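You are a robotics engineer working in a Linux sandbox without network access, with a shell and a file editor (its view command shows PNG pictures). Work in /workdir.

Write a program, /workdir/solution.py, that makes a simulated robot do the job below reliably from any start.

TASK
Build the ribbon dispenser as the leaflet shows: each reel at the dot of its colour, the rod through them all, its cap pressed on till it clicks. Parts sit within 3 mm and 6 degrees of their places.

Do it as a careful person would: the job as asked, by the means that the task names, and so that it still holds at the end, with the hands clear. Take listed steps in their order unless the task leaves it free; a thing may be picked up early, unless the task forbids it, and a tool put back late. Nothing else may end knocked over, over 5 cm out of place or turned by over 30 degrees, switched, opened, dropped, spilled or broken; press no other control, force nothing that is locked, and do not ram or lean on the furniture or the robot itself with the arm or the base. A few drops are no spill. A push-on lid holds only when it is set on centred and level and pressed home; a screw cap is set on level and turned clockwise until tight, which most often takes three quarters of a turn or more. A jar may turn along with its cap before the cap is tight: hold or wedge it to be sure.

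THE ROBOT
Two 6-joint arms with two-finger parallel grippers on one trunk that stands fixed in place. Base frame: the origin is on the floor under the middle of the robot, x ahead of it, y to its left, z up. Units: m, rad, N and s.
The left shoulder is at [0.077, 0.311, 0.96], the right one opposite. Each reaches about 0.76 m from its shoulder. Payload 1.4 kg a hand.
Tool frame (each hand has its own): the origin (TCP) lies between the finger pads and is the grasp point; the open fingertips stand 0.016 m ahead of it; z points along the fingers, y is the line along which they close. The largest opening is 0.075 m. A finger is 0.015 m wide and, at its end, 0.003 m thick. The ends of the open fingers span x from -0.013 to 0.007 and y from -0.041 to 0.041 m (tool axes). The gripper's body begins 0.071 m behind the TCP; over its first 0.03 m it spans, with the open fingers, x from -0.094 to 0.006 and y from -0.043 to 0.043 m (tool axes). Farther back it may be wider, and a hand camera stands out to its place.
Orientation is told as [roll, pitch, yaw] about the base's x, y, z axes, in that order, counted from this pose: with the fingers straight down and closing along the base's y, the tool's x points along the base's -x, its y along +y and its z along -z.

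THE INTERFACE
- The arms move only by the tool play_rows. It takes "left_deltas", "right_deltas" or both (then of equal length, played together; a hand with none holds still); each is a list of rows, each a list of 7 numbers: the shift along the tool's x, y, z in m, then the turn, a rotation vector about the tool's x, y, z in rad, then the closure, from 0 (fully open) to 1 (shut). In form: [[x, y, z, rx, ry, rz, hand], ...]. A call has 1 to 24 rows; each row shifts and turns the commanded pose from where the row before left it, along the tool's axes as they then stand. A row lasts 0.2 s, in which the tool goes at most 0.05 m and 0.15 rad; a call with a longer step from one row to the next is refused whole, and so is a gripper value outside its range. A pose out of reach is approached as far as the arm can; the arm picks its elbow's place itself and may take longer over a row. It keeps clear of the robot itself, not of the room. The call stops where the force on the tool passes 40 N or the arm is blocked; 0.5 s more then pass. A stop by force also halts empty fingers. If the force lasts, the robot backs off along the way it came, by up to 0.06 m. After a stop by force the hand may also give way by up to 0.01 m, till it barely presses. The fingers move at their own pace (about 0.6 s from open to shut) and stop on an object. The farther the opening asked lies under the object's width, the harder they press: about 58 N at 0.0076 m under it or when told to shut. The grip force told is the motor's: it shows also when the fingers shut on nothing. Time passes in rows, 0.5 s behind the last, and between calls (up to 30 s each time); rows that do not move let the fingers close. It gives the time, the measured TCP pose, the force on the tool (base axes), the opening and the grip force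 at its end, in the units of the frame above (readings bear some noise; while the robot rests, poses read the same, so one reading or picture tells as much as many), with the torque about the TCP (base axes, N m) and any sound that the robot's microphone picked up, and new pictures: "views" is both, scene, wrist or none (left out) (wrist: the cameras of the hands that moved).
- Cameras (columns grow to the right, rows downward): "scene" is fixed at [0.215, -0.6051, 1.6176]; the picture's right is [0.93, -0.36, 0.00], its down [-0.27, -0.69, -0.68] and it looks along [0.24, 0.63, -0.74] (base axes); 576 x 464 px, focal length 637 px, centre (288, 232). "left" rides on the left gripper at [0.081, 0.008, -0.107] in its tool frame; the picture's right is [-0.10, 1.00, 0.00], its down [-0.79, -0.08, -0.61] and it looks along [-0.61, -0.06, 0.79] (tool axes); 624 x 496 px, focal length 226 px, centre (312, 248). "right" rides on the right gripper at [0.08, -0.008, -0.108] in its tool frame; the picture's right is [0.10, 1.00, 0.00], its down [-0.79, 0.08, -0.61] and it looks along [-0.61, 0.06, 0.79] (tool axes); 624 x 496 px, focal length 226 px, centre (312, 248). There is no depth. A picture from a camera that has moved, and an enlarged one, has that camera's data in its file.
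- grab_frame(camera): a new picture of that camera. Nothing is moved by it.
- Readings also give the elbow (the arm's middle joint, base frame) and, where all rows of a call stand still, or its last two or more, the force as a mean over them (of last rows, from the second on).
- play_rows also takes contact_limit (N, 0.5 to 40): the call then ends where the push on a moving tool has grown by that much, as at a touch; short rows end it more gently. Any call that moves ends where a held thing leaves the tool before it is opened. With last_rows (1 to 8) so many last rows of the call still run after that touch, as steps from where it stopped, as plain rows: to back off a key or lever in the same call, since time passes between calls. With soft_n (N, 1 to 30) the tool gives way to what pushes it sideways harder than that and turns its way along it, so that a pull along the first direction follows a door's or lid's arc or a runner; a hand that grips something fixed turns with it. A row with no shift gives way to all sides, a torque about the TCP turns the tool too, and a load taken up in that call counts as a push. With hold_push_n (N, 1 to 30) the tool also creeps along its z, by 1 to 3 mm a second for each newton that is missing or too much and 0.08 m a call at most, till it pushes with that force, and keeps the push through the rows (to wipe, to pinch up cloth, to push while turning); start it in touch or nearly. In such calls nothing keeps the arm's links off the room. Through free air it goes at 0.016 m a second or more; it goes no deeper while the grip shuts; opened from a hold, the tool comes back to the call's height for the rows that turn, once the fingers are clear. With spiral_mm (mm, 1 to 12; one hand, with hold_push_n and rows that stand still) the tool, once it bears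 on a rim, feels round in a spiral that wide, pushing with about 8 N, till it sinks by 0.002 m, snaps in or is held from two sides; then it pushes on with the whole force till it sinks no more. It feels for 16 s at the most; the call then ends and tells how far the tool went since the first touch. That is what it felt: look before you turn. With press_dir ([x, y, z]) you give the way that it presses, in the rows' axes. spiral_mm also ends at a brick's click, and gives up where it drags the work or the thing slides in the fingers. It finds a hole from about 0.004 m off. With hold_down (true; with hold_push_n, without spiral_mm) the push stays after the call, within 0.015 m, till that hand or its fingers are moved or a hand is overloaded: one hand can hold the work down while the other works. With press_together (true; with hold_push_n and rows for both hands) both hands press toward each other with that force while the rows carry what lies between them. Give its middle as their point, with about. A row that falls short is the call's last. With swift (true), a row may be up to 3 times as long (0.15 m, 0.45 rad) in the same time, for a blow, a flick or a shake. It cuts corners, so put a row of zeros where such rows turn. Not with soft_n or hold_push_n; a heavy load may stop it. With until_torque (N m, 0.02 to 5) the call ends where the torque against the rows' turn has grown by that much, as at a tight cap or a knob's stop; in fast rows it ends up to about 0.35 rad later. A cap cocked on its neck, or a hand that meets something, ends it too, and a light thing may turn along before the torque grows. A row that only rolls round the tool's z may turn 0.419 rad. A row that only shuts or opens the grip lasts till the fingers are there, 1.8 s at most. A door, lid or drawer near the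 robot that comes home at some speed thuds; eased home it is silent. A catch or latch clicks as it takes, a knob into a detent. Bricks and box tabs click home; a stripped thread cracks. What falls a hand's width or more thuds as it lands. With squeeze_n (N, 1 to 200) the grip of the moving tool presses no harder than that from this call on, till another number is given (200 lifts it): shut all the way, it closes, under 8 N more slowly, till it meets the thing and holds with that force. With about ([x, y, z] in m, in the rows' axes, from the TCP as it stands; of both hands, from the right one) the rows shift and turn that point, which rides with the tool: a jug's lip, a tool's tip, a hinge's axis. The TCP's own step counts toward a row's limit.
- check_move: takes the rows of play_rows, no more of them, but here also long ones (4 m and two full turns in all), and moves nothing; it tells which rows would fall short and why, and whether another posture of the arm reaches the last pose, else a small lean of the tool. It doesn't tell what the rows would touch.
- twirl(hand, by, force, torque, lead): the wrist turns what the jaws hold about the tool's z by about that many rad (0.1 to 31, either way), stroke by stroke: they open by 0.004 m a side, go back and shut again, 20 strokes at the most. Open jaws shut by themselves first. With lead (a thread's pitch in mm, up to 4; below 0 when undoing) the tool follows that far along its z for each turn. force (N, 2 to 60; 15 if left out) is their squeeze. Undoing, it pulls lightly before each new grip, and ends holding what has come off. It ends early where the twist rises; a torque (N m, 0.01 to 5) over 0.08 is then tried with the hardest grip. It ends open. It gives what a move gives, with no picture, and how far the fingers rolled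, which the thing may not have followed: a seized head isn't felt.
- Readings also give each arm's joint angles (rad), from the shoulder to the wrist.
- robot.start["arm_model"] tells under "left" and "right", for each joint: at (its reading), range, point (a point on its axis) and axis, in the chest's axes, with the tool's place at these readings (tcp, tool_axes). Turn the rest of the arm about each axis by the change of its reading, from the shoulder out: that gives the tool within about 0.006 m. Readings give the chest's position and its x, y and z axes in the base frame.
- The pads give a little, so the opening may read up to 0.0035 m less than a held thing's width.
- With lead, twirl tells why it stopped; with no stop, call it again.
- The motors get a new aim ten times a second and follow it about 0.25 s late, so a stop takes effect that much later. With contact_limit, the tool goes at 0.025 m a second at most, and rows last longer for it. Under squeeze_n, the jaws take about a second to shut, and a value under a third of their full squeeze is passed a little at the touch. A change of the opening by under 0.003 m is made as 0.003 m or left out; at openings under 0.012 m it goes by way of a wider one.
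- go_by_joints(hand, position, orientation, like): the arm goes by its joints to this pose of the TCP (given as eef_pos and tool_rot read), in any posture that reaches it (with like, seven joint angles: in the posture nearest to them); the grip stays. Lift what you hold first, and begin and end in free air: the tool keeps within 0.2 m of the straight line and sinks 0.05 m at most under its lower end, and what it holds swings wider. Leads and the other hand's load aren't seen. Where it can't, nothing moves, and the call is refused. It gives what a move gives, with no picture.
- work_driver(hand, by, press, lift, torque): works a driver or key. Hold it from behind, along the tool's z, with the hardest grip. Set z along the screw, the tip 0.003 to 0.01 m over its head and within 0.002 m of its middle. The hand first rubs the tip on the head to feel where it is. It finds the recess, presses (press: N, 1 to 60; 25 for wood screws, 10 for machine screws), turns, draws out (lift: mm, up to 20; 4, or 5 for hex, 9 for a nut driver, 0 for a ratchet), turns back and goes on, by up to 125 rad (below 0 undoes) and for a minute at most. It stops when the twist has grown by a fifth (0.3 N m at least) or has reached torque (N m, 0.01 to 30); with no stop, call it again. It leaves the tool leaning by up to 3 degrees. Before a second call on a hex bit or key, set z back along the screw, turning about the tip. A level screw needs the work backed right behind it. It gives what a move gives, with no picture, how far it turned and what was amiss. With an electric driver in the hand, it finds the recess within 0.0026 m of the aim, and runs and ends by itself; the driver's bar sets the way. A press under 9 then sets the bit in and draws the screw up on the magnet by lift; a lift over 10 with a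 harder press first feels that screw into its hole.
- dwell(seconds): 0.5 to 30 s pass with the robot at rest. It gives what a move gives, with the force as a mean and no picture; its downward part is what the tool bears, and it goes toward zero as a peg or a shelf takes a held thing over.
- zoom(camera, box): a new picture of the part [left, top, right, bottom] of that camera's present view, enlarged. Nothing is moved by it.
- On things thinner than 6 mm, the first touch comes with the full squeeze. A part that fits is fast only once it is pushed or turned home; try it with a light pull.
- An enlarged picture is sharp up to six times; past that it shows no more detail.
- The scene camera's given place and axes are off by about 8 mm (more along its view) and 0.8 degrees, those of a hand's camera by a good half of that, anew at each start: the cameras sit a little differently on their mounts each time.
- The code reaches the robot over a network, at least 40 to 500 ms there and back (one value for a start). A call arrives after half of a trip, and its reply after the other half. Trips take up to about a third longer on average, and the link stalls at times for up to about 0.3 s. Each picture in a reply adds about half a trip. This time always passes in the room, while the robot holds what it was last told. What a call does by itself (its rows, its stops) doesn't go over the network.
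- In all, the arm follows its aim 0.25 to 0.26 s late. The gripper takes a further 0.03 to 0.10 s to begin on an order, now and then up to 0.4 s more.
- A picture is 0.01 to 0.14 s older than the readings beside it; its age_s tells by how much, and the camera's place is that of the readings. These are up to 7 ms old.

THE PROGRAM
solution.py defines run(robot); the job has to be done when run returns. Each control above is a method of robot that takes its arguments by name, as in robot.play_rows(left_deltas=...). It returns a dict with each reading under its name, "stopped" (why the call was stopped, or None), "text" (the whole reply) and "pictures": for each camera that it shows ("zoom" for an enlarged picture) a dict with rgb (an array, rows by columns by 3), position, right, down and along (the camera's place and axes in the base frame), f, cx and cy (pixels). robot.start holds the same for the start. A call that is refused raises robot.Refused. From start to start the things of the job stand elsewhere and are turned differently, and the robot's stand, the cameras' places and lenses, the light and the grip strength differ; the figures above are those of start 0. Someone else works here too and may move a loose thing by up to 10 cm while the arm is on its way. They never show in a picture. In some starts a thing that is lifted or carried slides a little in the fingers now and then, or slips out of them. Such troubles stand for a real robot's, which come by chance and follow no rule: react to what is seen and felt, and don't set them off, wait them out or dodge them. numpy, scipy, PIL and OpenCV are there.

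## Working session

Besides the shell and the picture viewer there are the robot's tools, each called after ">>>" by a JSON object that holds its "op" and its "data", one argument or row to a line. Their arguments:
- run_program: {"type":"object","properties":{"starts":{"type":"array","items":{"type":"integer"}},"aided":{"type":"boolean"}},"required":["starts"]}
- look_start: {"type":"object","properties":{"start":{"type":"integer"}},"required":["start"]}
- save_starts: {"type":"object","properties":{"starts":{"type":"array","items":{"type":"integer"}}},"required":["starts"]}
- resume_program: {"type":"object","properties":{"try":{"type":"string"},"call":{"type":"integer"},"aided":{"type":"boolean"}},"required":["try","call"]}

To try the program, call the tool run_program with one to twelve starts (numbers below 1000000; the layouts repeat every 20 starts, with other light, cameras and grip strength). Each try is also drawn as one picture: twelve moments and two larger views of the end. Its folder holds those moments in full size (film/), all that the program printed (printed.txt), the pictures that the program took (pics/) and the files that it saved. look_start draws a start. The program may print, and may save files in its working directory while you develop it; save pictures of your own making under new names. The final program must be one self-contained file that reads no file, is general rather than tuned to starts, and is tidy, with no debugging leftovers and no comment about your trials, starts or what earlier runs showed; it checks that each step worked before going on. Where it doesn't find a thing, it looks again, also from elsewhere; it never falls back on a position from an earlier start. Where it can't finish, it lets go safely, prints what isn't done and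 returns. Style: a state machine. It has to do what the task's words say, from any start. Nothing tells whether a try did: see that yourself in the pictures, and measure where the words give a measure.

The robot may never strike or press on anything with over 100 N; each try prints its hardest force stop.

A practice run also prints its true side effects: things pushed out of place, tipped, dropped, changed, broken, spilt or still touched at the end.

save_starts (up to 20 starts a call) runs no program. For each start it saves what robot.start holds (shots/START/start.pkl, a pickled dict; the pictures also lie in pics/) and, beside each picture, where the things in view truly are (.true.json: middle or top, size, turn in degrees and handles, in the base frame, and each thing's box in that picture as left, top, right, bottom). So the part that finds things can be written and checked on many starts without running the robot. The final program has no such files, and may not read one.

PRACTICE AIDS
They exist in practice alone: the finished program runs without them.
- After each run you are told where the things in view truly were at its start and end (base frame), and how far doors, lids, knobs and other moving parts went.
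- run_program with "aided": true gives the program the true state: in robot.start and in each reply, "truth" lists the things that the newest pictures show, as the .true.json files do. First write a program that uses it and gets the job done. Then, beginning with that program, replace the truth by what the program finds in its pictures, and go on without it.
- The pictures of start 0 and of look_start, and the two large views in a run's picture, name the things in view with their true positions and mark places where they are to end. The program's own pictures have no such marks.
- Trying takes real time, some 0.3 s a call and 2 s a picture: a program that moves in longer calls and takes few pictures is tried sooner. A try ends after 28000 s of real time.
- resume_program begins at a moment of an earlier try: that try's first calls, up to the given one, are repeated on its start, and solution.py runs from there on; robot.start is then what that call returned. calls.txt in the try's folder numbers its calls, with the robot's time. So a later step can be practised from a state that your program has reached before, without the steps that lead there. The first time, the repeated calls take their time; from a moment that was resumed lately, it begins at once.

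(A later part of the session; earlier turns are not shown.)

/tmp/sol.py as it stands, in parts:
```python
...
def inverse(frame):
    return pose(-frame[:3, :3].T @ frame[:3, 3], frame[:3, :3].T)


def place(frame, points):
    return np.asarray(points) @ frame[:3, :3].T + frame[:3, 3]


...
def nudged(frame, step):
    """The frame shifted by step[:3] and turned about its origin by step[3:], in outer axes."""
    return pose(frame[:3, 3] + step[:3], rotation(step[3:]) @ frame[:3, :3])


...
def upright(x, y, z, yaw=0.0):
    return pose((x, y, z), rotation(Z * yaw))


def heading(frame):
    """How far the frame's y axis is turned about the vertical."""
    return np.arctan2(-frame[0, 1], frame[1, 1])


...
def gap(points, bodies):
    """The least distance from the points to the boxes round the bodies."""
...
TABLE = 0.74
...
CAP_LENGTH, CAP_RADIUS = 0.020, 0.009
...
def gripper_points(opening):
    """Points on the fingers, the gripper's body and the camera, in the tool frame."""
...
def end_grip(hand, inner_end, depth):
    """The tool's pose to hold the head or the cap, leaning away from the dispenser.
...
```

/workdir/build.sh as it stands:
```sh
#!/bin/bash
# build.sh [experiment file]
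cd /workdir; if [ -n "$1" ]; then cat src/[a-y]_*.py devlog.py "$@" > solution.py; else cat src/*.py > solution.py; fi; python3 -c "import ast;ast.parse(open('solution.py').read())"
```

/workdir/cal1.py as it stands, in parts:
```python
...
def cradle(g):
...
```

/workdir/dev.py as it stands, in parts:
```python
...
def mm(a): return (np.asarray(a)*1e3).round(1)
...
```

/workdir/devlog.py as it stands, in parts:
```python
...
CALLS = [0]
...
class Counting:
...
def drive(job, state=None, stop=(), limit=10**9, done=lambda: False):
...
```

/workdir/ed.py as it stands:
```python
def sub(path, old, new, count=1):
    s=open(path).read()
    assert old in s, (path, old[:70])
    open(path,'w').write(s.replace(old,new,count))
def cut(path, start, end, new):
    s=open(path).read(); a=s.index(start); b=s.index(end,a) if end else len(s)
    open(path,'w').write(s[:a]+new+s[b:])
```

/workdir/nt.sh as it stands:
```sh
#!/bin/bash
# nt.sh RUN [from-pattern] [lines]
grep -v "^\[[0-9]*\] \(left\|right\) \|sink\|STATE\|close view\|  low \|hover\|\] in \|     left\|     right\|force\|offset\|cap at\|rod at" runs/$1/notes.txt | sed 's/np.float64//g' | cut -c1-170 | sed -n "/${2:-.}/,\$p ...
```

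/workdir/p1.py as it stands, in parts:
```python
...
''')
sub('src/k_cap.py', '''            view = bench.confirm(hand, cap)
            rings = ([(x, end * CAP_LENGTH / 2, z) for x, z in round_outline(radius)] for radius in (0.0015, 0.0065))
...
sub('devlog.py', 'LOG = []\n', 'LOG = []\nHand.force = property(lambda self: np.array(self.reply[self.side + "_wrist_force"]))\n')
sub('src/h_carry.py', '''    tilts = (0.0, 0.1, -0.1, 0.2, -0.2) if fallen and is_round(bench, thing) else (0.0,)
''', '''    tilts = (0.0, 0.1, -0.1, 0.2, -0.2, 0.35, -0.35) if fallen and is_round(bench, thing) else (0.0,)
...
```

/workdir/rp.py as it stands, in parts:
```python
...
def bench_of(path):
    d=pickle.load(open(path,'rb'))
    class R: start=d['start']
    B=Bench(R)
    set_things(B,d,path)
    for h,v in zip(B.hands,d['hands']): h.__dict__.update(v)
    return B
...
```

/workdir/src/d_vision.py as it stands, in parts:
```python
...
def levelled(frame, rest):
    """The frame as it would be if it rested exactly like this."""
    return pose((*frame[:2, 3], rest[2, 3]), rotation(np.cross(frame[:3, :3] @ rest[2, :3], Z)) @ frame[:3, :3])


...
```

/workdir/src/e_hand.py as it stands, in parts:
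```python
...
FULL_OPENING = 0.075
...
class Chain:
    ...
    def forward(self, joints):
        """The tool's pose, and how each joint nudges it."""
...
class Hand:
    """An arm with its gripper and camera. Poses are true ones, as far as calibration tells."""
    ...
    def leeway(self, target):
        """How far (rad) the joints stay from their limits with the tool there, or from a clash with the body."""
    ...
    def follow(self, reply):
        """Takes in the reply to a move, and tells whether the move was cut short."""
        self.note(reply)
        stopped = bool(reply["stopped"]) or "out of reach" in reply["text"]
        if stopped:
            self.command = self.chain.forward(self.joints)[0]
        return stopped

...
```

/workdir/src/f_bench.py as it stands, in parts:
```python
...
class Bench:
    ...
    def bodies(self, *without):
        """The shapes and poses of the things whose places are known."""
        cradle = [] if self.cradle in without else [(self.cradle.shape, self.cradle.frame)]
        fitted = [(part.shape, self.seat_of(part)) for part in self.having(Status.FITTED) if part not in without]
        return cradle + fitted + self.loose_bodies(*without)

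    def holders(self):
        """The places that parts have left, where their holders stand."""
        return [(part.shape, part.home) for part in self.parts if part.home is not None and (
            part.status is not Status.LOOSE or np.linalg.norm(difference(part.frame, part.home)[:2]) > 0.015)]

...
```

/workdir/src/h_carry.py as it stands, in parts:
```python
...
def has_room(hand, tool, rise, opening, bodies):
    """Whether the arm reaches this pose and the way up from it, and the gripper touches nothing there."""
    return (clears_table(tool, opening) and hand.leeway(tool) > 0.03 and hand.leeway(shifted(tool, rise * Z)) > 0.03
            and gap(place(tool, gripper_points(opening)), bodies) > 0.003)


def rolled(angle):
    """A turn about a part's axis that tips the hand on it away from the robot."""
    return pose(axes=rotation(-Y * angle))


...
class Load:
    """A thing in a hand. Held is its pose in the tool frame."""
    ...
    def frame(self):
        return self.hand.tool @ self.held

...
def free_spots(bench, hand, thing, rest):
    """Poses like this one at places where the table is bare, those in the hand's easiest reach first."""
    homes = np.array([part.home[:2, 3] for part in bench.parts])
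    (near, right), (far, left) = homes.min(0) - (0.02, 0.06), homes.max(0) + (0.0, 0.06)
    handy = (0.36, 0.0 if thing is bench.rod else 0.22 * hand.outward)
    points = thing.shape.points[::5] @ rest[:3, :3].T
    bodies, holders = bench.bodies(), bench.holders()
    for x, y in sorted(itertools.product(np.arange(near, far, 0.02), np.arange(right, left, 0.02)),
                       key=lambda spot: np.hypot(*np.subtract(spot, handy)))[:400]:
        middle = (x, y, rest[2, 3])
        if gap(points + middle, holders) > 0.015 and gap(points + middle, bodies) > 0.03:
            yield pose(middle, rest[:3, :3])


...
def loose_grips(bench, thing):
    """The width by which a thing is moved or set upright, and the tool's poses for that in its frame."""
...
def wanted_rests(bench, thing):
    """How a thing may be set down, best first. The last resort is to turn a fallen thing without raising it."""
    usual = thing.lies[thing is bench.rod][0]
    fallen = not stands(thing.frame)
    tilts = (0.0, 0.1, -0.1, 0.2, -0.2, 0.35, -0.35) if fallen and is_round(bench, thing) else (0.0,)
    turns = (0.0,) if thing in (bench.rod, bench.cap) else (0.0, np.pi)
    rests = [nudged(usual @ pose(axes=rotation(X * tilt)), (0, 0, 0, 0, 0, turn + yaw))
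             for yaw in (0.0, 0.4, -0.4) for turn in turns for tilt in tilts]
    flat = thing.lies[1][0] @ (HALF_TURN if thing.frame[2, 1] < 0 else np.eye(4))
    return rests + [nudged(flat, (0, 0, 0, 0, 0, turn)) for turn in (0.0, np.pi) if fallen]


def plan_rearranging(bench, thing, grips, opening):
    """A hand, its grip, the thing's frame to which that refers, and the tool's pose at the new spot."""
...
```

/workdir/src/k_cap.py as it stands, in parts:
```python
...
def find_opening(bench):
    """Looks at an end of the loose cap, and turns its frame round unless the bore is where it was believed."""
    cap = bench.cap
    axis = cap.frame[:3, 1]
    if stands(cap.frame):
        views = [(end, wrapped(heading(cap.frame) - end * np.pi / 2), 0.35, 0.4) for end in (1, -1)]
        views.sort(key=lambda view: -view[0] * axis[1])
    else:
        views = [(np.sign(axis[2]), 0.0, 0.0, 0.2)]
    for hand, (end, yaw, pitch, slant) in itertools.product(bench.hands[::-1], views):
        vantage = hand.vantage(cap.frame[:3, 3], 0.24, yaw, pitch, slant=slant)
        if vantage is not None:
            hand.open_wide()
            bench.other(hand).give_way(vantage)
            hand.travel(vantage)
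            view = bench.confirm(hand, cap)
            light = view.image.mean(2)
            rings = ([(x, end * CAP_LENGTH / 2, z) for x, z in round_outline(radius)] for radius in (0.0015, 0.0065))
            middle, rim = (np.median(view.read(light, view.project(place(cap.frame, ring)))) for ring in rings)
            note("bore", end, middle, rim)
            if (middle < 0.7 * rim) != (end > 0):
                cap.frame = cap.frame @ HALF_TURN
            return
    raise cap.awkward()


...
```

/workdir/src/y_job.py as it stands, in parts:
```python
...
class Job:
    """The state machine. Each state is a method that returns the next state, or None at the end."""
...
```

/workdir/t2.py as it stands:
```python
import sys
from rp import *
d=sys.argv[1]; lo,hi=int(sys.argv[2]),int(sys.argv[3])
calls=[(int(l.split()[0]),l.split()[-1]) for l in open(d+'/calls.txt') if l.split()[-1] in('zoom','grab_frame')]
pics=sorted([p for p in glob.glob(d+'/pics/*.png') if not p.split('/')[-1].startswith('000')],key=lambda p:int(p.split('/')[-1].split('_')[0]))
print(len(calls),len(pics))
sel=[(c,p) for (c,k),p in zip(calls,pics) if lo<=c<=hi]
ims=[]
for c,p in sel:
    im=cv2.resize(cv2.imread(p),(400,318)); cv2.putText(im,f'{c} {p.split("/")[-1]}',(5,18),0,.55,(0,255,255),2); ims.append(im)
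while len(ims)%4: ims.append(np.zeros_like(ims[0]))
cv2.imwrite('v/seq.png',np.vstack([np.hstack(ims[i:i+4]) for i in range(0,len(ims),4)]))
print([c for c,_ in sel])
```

```bash
cd /workdir && cat > p2.py <<'EOF'
from ed import *
sub('src/k_cap.py', '''    for hand, (end, yaw, pitch, slant) in itertools.product(bench.hands[::-1], views):
        vantage = hand.vantage(cap.frame[:3, 3], 0.24, yaw, pitch, slant=slant)
''', '''    for hand, lean, (end, yaw, pitch, slant) in itertools.product(bench.hands[::-1], (0.0, 0.2, 0.4), views):
        vantage = hand.vantage(cap.frame[:3, 3], 0.24, yaw, pitch, -lean * np.sin(yaw), slant)
''')
sub('src/h_carry.py', '''    bodies, holders = bench.bodies(), bench.holders()
''', '''    bodies, holders = bench.bodies(), bench.holders()
    clearance = 0.035 if thing is bench.cap else 0.015  # the cap is gripped lower than the holders' tops
''')
sub('src/h_carry.py', 'gap(points + middle, holders) > 0.015 and', 'gap(points + middle, holders) > clearance and')
EOF
python3 p2.py; cat > t4.py <<'EOF'
from rp import *
for p in sorted(glob.glob('runs/04[01]_*/state_fit_cap*')+glob.glob('runs/03[3-9]_start0/state_fit_cap*')):
    B=bench_of(p); cap=B.cap
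    w,g=loose_grips(B,cap)
    try: hand,grip,frame,goal=plan_rearranging(B,cap,g,w+0.02)
    except Setback as e: print(p,e); continue
    spot=goal@inverse(grip); hand=B.right; old=cap.frame[:2,3].copy(); cap.frame=spot
    eg=end_grip(hand,CAP_LENGTH/2,0.004); res=''
    for dh in (-0.15,0,0.15):
        f=nudged(spot,(0,0,0,0,0,dh))
        res+=''.join('x' if has_room(hand,cap.levelled(f)@rolled(r)@eg,0.04,0.034,B.bodies(cap)) else '.' for r in (0,.05,.1))+' '
    print(p.split('/')[1],old,'->',spot[:2,3],round(heading(spot),2),res,'finger-holder gap',mm(gap(place(spot@eg,gripper_points(0.034)),B.holders())))
EOF
python3 t4.py
```

```text
040_start0 [ 0.44 -0.3 ] -> [ 0.5  -0.32] -0.0 xxx xxx xxx  finger-holder gap 48.8
041_start15 [ 0.52 -0.27] -> [ 0.41 -0.32] -0.0 xxx xxx xxx  finger-holder gap 41.5
runs/041_start15/state_fit_cap_566.pkl the cap cannot be picked up where it lies
041_start16 [ 0.55 -0.23] -> [ 0.37 -0.31] -0.0 xxx xxx xxx  finger-holder gap 48.0
041_start20 [ 0.64 -0.24] -> [ 0.44 -0.32] -0.0 xxx xxx xxx  finger-holder gap 48.7
041_start20 [ 0.44 -0.3 ] -> [ 0.5  -0.32] -0.0 xxx xxx xxx  finger-holder gap 48.3
041_start27 [ 0.55 -0.27] -> [ 0.44 -0.16] -0.0 xxx xxx xxx  finger-holder gap 0.0
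041_start28 [ 0.44 -0.27] -> [ 0.36 -0.33] -0.0 xxx xxx xxx  finger-holder gap 54.0
041_start30 [ 0.45 -0.26] -> [ 0.36 -0.32] -0.0 xxx xxx xxx  finger-holder gap 54.6
041_start33 [ 0.49 -0.26] -> [ 0.36 -0.32] -0.0 xxx xxx xxx  finger-holder gap 30.5
041_start34 [ 0.5  -0.25] -> [ 0.4 -0.3] -0.0 xxx xxx xxx  finger-holder gap 35.5
041_start41 [ 0.54 -0.21] -> [ 0.37 -0.3 ] -0.0 xxx xxx xxx  finger-holder gap 48.5
041_start44 [ 0.45 -0.25] -> [ 0.36 -0.3 ] -0.0 xxx xxx xxx  finger-holder gap 37.7
041_start46 [ 0.48 -0.23] -> [ 0.38 -0.27] -0.0 xxx xxx xxx  finger-holder gap 32.4
041_start49 [ 0.44 -0.23] -> [ 0.36 -0.29] -0.0 xxx xxx xxx  finger-holder gap 55.4
```

```bash
cd /workdir && ls runs/041_start15 | grep state; ./nt.sh 041_start15 "===== fit_cap" 24; python3 - <<'EOF'
from rp import *
B=bench_of('runs/041_start15/state_fit_cap_566.pkl'); cap=B.cap
print(cap.frame, B.cradle.frame[:3,3], cap.status)
w,g=loose_grips(B,cap)
for hand in B.hands:
    print(hand.side,[(round(hand.leeway(cap.levelled(cap.frame)@x),2), round(gap(place(cap.levelled(cap.frame)@x,gripper_points(w+.02)),B.bodies(cap))*1e3)) for x in g][:14])
EOF
```

```text
state_centre_rod_612.pkl
state_find_parts_558.pkl
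state_find_parts_56.pkl
state_finish_619.pkl
state_fit_board_102.pkl
state_fit_cap_528.pkl
state_fit_cap_566.pkl
state_fit_divider_176.pkl
state_fit_reel_319.pkl
state_fit_rod_467.pkl
state_place_cradle_73.pkl
state_rearrange_531.pkl
state_recover_528.pkl
[528] ===== fit_cap 1004
[528] SETBACK no hand can take the cap as it lies
[528] ===== recover 1004
[531] ===== rearrange 1011
[531] rearrange right [ 515.8 -273.2  749. ] to [ 386.4 -164.6  761.7] [ 0.2  -0.01 -0.98] [ 0.2   0.   -0.98]
[537] inspect cap 0.8 87 [  5.6  -0.8   2.4   0.6   0.8 -21. ]
[541] felt 3.3 seen 2.4
[546] taken [-0.8  0.3 -1.3 -0.9 -1.6 -0.3] [ 0.1 -0.1  0.1  1.9 -0.2  0.4] 0.0194
[553] touch [  2.3   0.6  -0.2   1.7 -11.4   0.6]
[556] let go [-0.1 -0.7  0.1  1.3  4.6 -1. ]
[558] ===== find_parts 1045
[566] candidates cap [((0.9), 3, 387.0, -166.0, 749.0), (0.0, 0, 400.0, -50.0, 749.0), (0.0, 0, 400.0, -67.0, 749.0), (0.0, 0, 402.0, -38.0, 749.0), (0.0, 0, 399.0, -74.0
[566] found cap [((0.9), 3)] [ 387.3 -166.3  749. ] -179 [ 0. -0.  1.]
[566] ===== fit_cap 1056
[569] inspect cap 0.88 100 [  1.6  -2.3   3.8  -0.    0.5 -37.1]
[569] bore 1 0.12070298 0.112598374
[574] inspect cap 0.9 92 [ 2.5  2.3 -3.9  3.2 -0.6 11.5]
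[578] felt 4.4 seen -0.2
[580] taken [ 0.5  1.3 -0.  -2.6 -4.  -1.8] [ 0.4 -0.1  0.2 -0.2 -1.7 -0. ] 0.0176
[588] taken [ 0.3 -0.1  0.1 -3.1  1.6 -0.7] [-0.4 -0.5 -0.5  0.   0.1 -0. ] 0.019
[592] measure 0.98 50 [ 0.1  1.1 -1.9 -1.9  0.  -3.3]
[598] measure 1.0 51 [ 0.1 -0.  -1.  -3.4  0.1  0. ]
[604] REPLY play_rows heard: snap ['heard']
[612] ===== centre_rod 1152
[[-1.    0.02  0.    0.39]
 [-0.02 -1.   -0.   -0.17]
 [ 0.   -0.    1.    0.75]
 [ 0.    0.    0.    1.  ]] [0.44 0.   0.74] Status.LOOSE
left [(-1.0, 13), (-1.0, 11), (-1.0, 12), (-1.0, 13), (-1.0, 16), (-1.0, 10), (-1.0, 11), (-1.0, 15), (-1.0, 19), (-1.0, 9), (-1.0, 10), (-1.0, 15), (np.float64(-0.27), 21), (-1.0, 8)]
right [(np.float64(-0.66), 13), (np.float64(0.67), 11), (np.float64(-0.67), 12), (np.float64(0.75), 13), (np.float64(-0.65), 16), (np.float64(0.59), 10), (np.float64(-0.68), 11), (np.float64(0.83), 15), (np.float64(-0.64), 19), (np.float64(0.51), 9), (np.float64(-0.69), 10), (np.float64(0.91), 15), (np.float64(-0.63), 21), (np.float64(0.42), 8)]
```

```bash
cd /workdir && python3 - <<'EOF'
from ed import *
sub('src/h_carry.py', '''    """How a thing may be set down, best first. The last resort is to turn a fallen thing without raising it."""
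''', '''    """How a thing may be set down, best first. The last resorts get it only part of the way."""
''')
sub('src/h_carry.py', 'for yaw in (0.0, 0.4, -0.4) for turn in turns', 'for yaw in (0.0, 0.4, -0.4, 1.4, -1.4) for turn in turns')
EOF
cat > t5.py <<'EOF'
from rp import *
note=lambda *a:None
for p,spots in (('runs/041_start15/state_fit_cap_566.pkl',((.39,-.17),(.52,-.27),(.45,-.35),(.55,-.15))),(glob.glob('runs/041_start20/state_fit_cap*')[0],((.64,-.23),(.55,-.3),(.68,-.15))),(glob.glob('runs/041_start44/state_fit_cap*')[0],((.44,-.23),(.35,-.3),(.5,-.12)))):
  for x,y in spots:
    line=[]
    for h in (np.pi,2.4,-2.4,1.6,-1.6,.8,-.8):
        B=bench_of(p); cap=B.cap; cap.frame=upright(x,y,TABLE+CAP_RADIUS,h); n=0; t=time.time()
        while n<4:
            hand=B.right; eg=end_grip(hand,CAP_LENGTH/2,0.004)
            if any(has_room(hand,cap.levelled(cap.frame)@rolled(r)@eg,0.04,0.034,B.bodies(cap)) for r in (0,.05,.1)): break
            w,g=loose_grips(B,cap)
            try: hand,grip,frame,goal=plan_rearranging(B,cap,g,w+0.02)
            except Setback as e: n=-1; break
            cap.frame=goal@inverse(grip); n+=1
        line.append(f'{n}({time.time()-t:.0f}s)')
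    print(p.split('/')[1],x,y,*line)
EOF
python3 t5.py
```

```text
041_start15 0.39 -0.17 2(6s) 1(0s) 0(0s) 1(0s) 1(0s) 0(0s) 1(0s)
041_start15 0.52 -0.27 2(3s) 2(3s) 0(0s) -1(0s) 1(0s) 1(0s) 1(0s)
041_start15 0.45 -0.35 0(0s) 2(5s) 2(5s) 1(0s) 1(0s) 1(0s) 1(0s)
041_start15 0.55 -0.15 2(1s) -1(0s) 2(2s) -1(0s) -1(0s) 1(0s) -1(0s)
041_start20 0.64 -0.23 2(3s) -1(0s) 0(0s) -1(0s) -1(0s) 1(0s) -1(0s)
041_start20 0.55 -0.3 2(5s) 2(5s) 2(5s) 1(0s) 1(0s) 1(0s) 1(0s)
041_start20 0.68 -0.15 2(1s) -1(0s) -1(0s) -1(0s) -1(0s) -1(0s) -1(0s)
041_start44 0.44 -0.23 0(0s) 1(0s) 2(3s) 1(0s) 1(0s) 0(0s) 1(0s)
041_start44 0.35 -0.3 0(0s) 0(0s) 0(0s) 1(0s) 1(0s) 0(0s) 1(0s)
041_start44 0.5 -0.12 2(1s) 1(0s) 2(2s) 1(0s) 1(0s) 1(0s) 1(0s)
```

```bash
cd /workdir && for s in 27 30 33 34 28 41 44 46 49 15 16 20; do echo "== $s"; grep -n "SETBACK" runs/041_start$s/notes.txt | cut -c1-90 | head -4; grep -B1 -A9 "SETBACK the c.* is not where" runs/041_start$s/notes.txt | grep "inspect\|cradle off\|found" | cut -c1-120 | head -3;  grep "cradle off" runs/041_start$s/notes.txt | head -1 | cut -c1-100; done 2>&1 | grep -v "^$" | head -60; grep "found cap\|inspect cap" runs/033_start30/notes.txt | cut -c1-120 | head -5
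```

```text
== 27
[69] cradle off [  72.3    0.5    0.     0.     0.  1229.4]
== 30
51:[67] SETBACK the cradle is not where it was
[67] inspect cradle 0.02 831 [ -8.1   6.4  -7.9  -0.9   4.  -24.8]
[71] cradle off [ -6.6  51.4   0.   -0.    0.  116.8]
[71] cradle off [ -6.6  51.4   0.   -0.    0.  116.8]
[62] cradle off [ 55.7  26.6   0.    0.   -0.  138.3]
== 33
51:[75] SETBACK the cradle is not where it was
[75] inspect cradle 0.15 745 [ 3.3 -6.7  0.3 -1.8 -4.1  2.1]
[80] cradle off [  53.8  -22.8    0.     0.     0.  -623. ]
[80] cradle off [  53.8  -22.8    0.     0.     0.  -623. ]
[69] cradle off [  88.6   36.8    0.     0.    -0.  -625.2]
== 34
[71] cradle off [  53.7   15.9    0.    -0.    -0.  2693.4]
== 28
[62] cradle off [  64.    11.1    0.    -0.    -0.  3072.5]
== 41
[72] cradle off [  84.2   89.8    0.     0.    -0.  1829.2]
== 44
51:[69] SETBACK the cradle is not where it was
[69] inspect cradle 0.07 645 [-6.9 -5.9  0.  -3.3 -1.6 -1.7]
[73] cradle off [  39.2   61.1    0.    -0.    -0.  2955.6]
[73] cradle off [  39.2   61.1    0.    -0.    -0.  2955.6]
[64] cradle off [  32.6   -1.2    0.     0.1    0.1 2954.4]
== 46
[65] cradle off [  80.1  -29.8    0.     0.     0.  1842.7]
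== 49
[64] cradle off [   99.5    31.4     0.     -0.      0.  -2854.6]
== 15
270:[528] SETBACK no hand can take the cap as it lies
[73] cradle off [ 53.   19.5   0.   -0.    0.2 756.4]
== 16
53:[74] SETBACK the cradle is not where it was
[74] inspect cradle 0.04 572 [ -2.7 -11.5  14.4  -5.3  -2.8  32.5]
[79] cradle off [ 111.5   36.3    0.     0.     0.  -116.6]
[79] cradle off [ 111.5   36.3    0.     0.     0.  -116.6]
[69] cradle off [  42.     9.     0.    -0.    -0.  -178.2]
== 20
310:[688] SETBACK no hand can take the cap as it lies
[79] cradle off [  46.1   -2.7    0.    -0.1    0.  2915.7]
[66] found cap [(np.float64(0.91), 6)] [ 446.3 -258.8  749. ] 0
[477] inspect cap 0.07 162 [  2.8  -4.2  -1.6  -1.9   0.5 -13.4]
```

```bash
cd /workdir; cat e26.py; cat x.py; for s in 28 44 46 49 34 41; do ls runs/041_start$s | grep "state_fit_\(board\|divider\|rod\|cap\)" | tr '\n' ' '; echo $s; done
```

```text
def run(robot):
    import glob
    here = np.array(robot.start['left_joint angles'] + robot.start['right_joint angles'])
    best = None
    for f in glob.glob('/workdir/runs/*/state_*.pkl'):
        key = f[14:-4].replace('/state_', ' ')
        if key in CASES:
            d = pickle.load(open(f, 'rb'))
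            e = np.abs(np.concatenate([h['joints'] for h in d['hands']]) - here[[0,1,3,4,5,6,7,8,10,11,12,13]]).max()
            if best is None or e < best[0]: best = (e, f, key)
    print('resume', best[2], round(best[0], 4))
    job = resume(robot, best[1][14:]); DROP.update(CASES[best[2]])
    DROP.get('prepare', lambda job: 0)(job)
    drive(job, stop=DROP.get('stop', ()), done=lambda: DROPPED and not DROP.get('on') and (DROPPED[0].status is Status.FITTED or DROP.get('early') and DROPPED[0].status is Status.LOOSE and stands(DROPPED[0].frame)))
DROP = dict(name='nothing', carry=1, share=0.3); DROPPED = []
_carry = Load.carry
COUNT = [0]
def _dropping(self, frame):
    if DROP['name'] in self.thing.name:
        COUNT[0] += 1
        if COUNT[0] == DROP['carry']:
            hand = self.hand; goal = self.tool_for(frame)
            spot = between(hand.tool, goal, DROP['share'])
            if DROP.get('height') is not None: spot[2, 3] = TABLE + DROP['height']
            if DROP.get('at') is not None: spot[:2, 3] = DROP['at']
            if DROP.get('turn') is not None: spot = nudged(spot, np.r_[0, 0, 0, DROP['turn']])
            print('leeway', hand.leeway(spot), hand.leeway(shifted(spot, 0.05 * Z)))
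            hand.travel(spot, place(inverse(hand.tool), self.corners))
            hand.set_opening(FULL_OPENING); frame_ = self.frame; hand.move(shifted(hand.tool, 0.07 * Z)); self.held = inverse(hand.tool) @ frame_; hand.set_opening(0.0); DROPPED.append(self.thing)
            if DROP.get('push'):
                a = fingertips_at(frame_[:3, 3] * (1, 1, 0) + (0, -0.03, TABLE + 0.04), 0, 0.3); hand.travel(a); hand.move(shifted(a, 0.05 * Y), 0.005); hand.move(shifted(hand.tool, 0.06 * Z)); self.held = inverse(hand.tool) @ frame_
            note('DROPPED', self.thing.name, mm(self.frame[:3, 3])); print('dropped', self.thing.name, mm(self.frame[:3, 3]))
            self.check()
    return _carry(self, frame)
Load.carry = _dropping
def knock(job, thing, lie_index, dry=False):
    B = job.bench; flat = thing.lies[lie_index][0]; old = thing.frame
    thing.frame = pose(old[:3, 3], flat[:3, :3]); width, grips = loose_grips(B, thing); thing.frame = old
    opening = min(FULL_OPENING, width + 0.02); hand = B.nearest_hands(thing)[0]
    level = rotation(-X * np.sign(flat[2, 1]) * np.pi / 2); high = thing.shape.bounds[1]
    grips = [pose(axes[:, 2] * depth, axes) for depth in ((0.0, -0.006) if thing is not B.cap else (-0.011,)) for lean in (0.8, -0.8, 0.9, -0.9) for side in (1, -1) for axes in [level @ tool_axes(side * np.pi / 2, lean)]]
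    for grip, roll, turn in itertools.product(grips, np.arange(12) * np.pi / 6, (np.eye(4), HALF_TURN)):
        if has_room(hand, thing.levelled(old) @ turn @ rolled(roll) @ grip, 0.04, opening, B.bodies(thing)):
            for yaw in np.arange(12) * np.pi / 6:
                for spot in itertools.islice(free_spots(B, hand, thing, nudged(flat, (0, 0, 0, 0, 0, yaw))), 8):
                    if has_room(hand, spot @ grip, 0.04, opening, B.bodies(thing)):
                        if dry: return spot, grip
                        thing.frame = old @ turn @ rolled(roll); load = Load(B, hand, thing, width)
                        load.take(grip, opening); load.set_down(spot @ grip); DROPPED.append(thing); note('DROPPED'); return
    print('no knock'); raise SystemExit
CASES = {
 '041_start46 fit_divider_199': dict(name='divider', share=0.0, at=(0.30, -0.14), height=0.055, turn=(0, 0, 1.3)),
 '041_start49 fit_reel_350': dict(name='reel', share=0.0, at=(0.46, 0.16), height=0.058, push=True, early=True),
 '041_start28 fit_cap_527': dict(name='cap', share=0.0, height=0.028, at=(0.36, -0.29), turn=(-1.5, 0, 0)),
}
state_fit_board_147.pkl state_fit_cap_527.pkl state_fit_divider_200.pkl state_fit_rod_468.pkl 28
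state_fit_board_143.pkl state_fit_cap_533.pkl state_fit_divider_191.pkl state_fit_rod_467.pkl 44
state_fit_board_131.pkl state_fit_cap_533.pkl state_fit_divider_199.pkl state_fit_rod_475.pkl 46
state_fit_board_164.pkl state_fit_cap_546.pkl state_fit_divider_220.pkl state_fit_rod_485.pkl 49
state_fit_board_140.pkl state_fit_cap_551.pkl state_fit_divider_194.pkl state_fit_rod_486.pkl 34
state_fit_board_143.pkl state_fit_cap_567.pkl state_fit_divider_205.pkl state_fit_rod_500.pkl 41
```

```bash
cd /workdir && cat > e27.py <<'EOF'
# random mid-carry releases (dev only)
SLIP = dict(takes=0, plan={}, armed=None, seen=set(), last=None)
_carry = Load.carry
def _carrying(self, frame):
    if id(self.thing) not in SLIP['seen']:
        SLIP['seen'].add(id(self.thing)); SLIP['takes'] += 1
        if SLIP['takes'] in SLIP['plan']: SLIP['armed'] = [self, SLIP['plan'][SLIP['takes']]]
    try: return _carry(self, frame)
    finally: SLIP['armed'] = None
Load.carry = _carrying
_play = Hand.play
def _slipping(self, commands, **options):
    armed = SLIP['armed']
    if not armed or armed[0].hand is not self: return _play(self, commands, **options)
    load, k = armed
    if len(commands) <= k:
        armed[1] -= len(commands); return _play(self, commands, **options)
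    SLIP['armed'] = None
    rows = self.rows(commands[:k]); self.closure = max(0.0, 1 - (load.width + 0.012) / FULL_OPENING); rows += self.rows(commands[k:k + 2])
    self.follow(self.robot.play_rows(**{self.side + '_deltas': rows}))
    self.closure = 1.0; _play(self, [self.command])
    self.reply = dict(self.reply, stopped='slip'); self.command = self.chain.forward(self.joints)[0]
    note('DROPPED', load.thing.name, mm(load.frame[:3, 3]), 'from', mm(load.thing.frame[:3, 3])); print('DROP', load.thing.name, CALLS[0], (1e3 * (load.frame[:3, 3] - load.thing.frame[:3, 3])).round())
    return True
Hand.play = _slipping
def run(robot):
    rng = np.random.default_rng(int(abs(np.sum(robot.start['pictures']['scene']['position'])) * 1e5))
    takes = [rng.integers(1, 3), *rng.choice(np.arange(3, 8), 2, replace=False), rng.integers(8, 14), rng.integers(14, 16)]
    SLIP['plan'] = {int(t): int(rng.choice([1, 2, 3, 4, 5, 6, 8, 10])) for t in takes}
    note('PLAN', SLIP['plan'])
    drive(Job(Counting(robot)))
EOF
./build.sh e27.py
```

```text
(no output)
```

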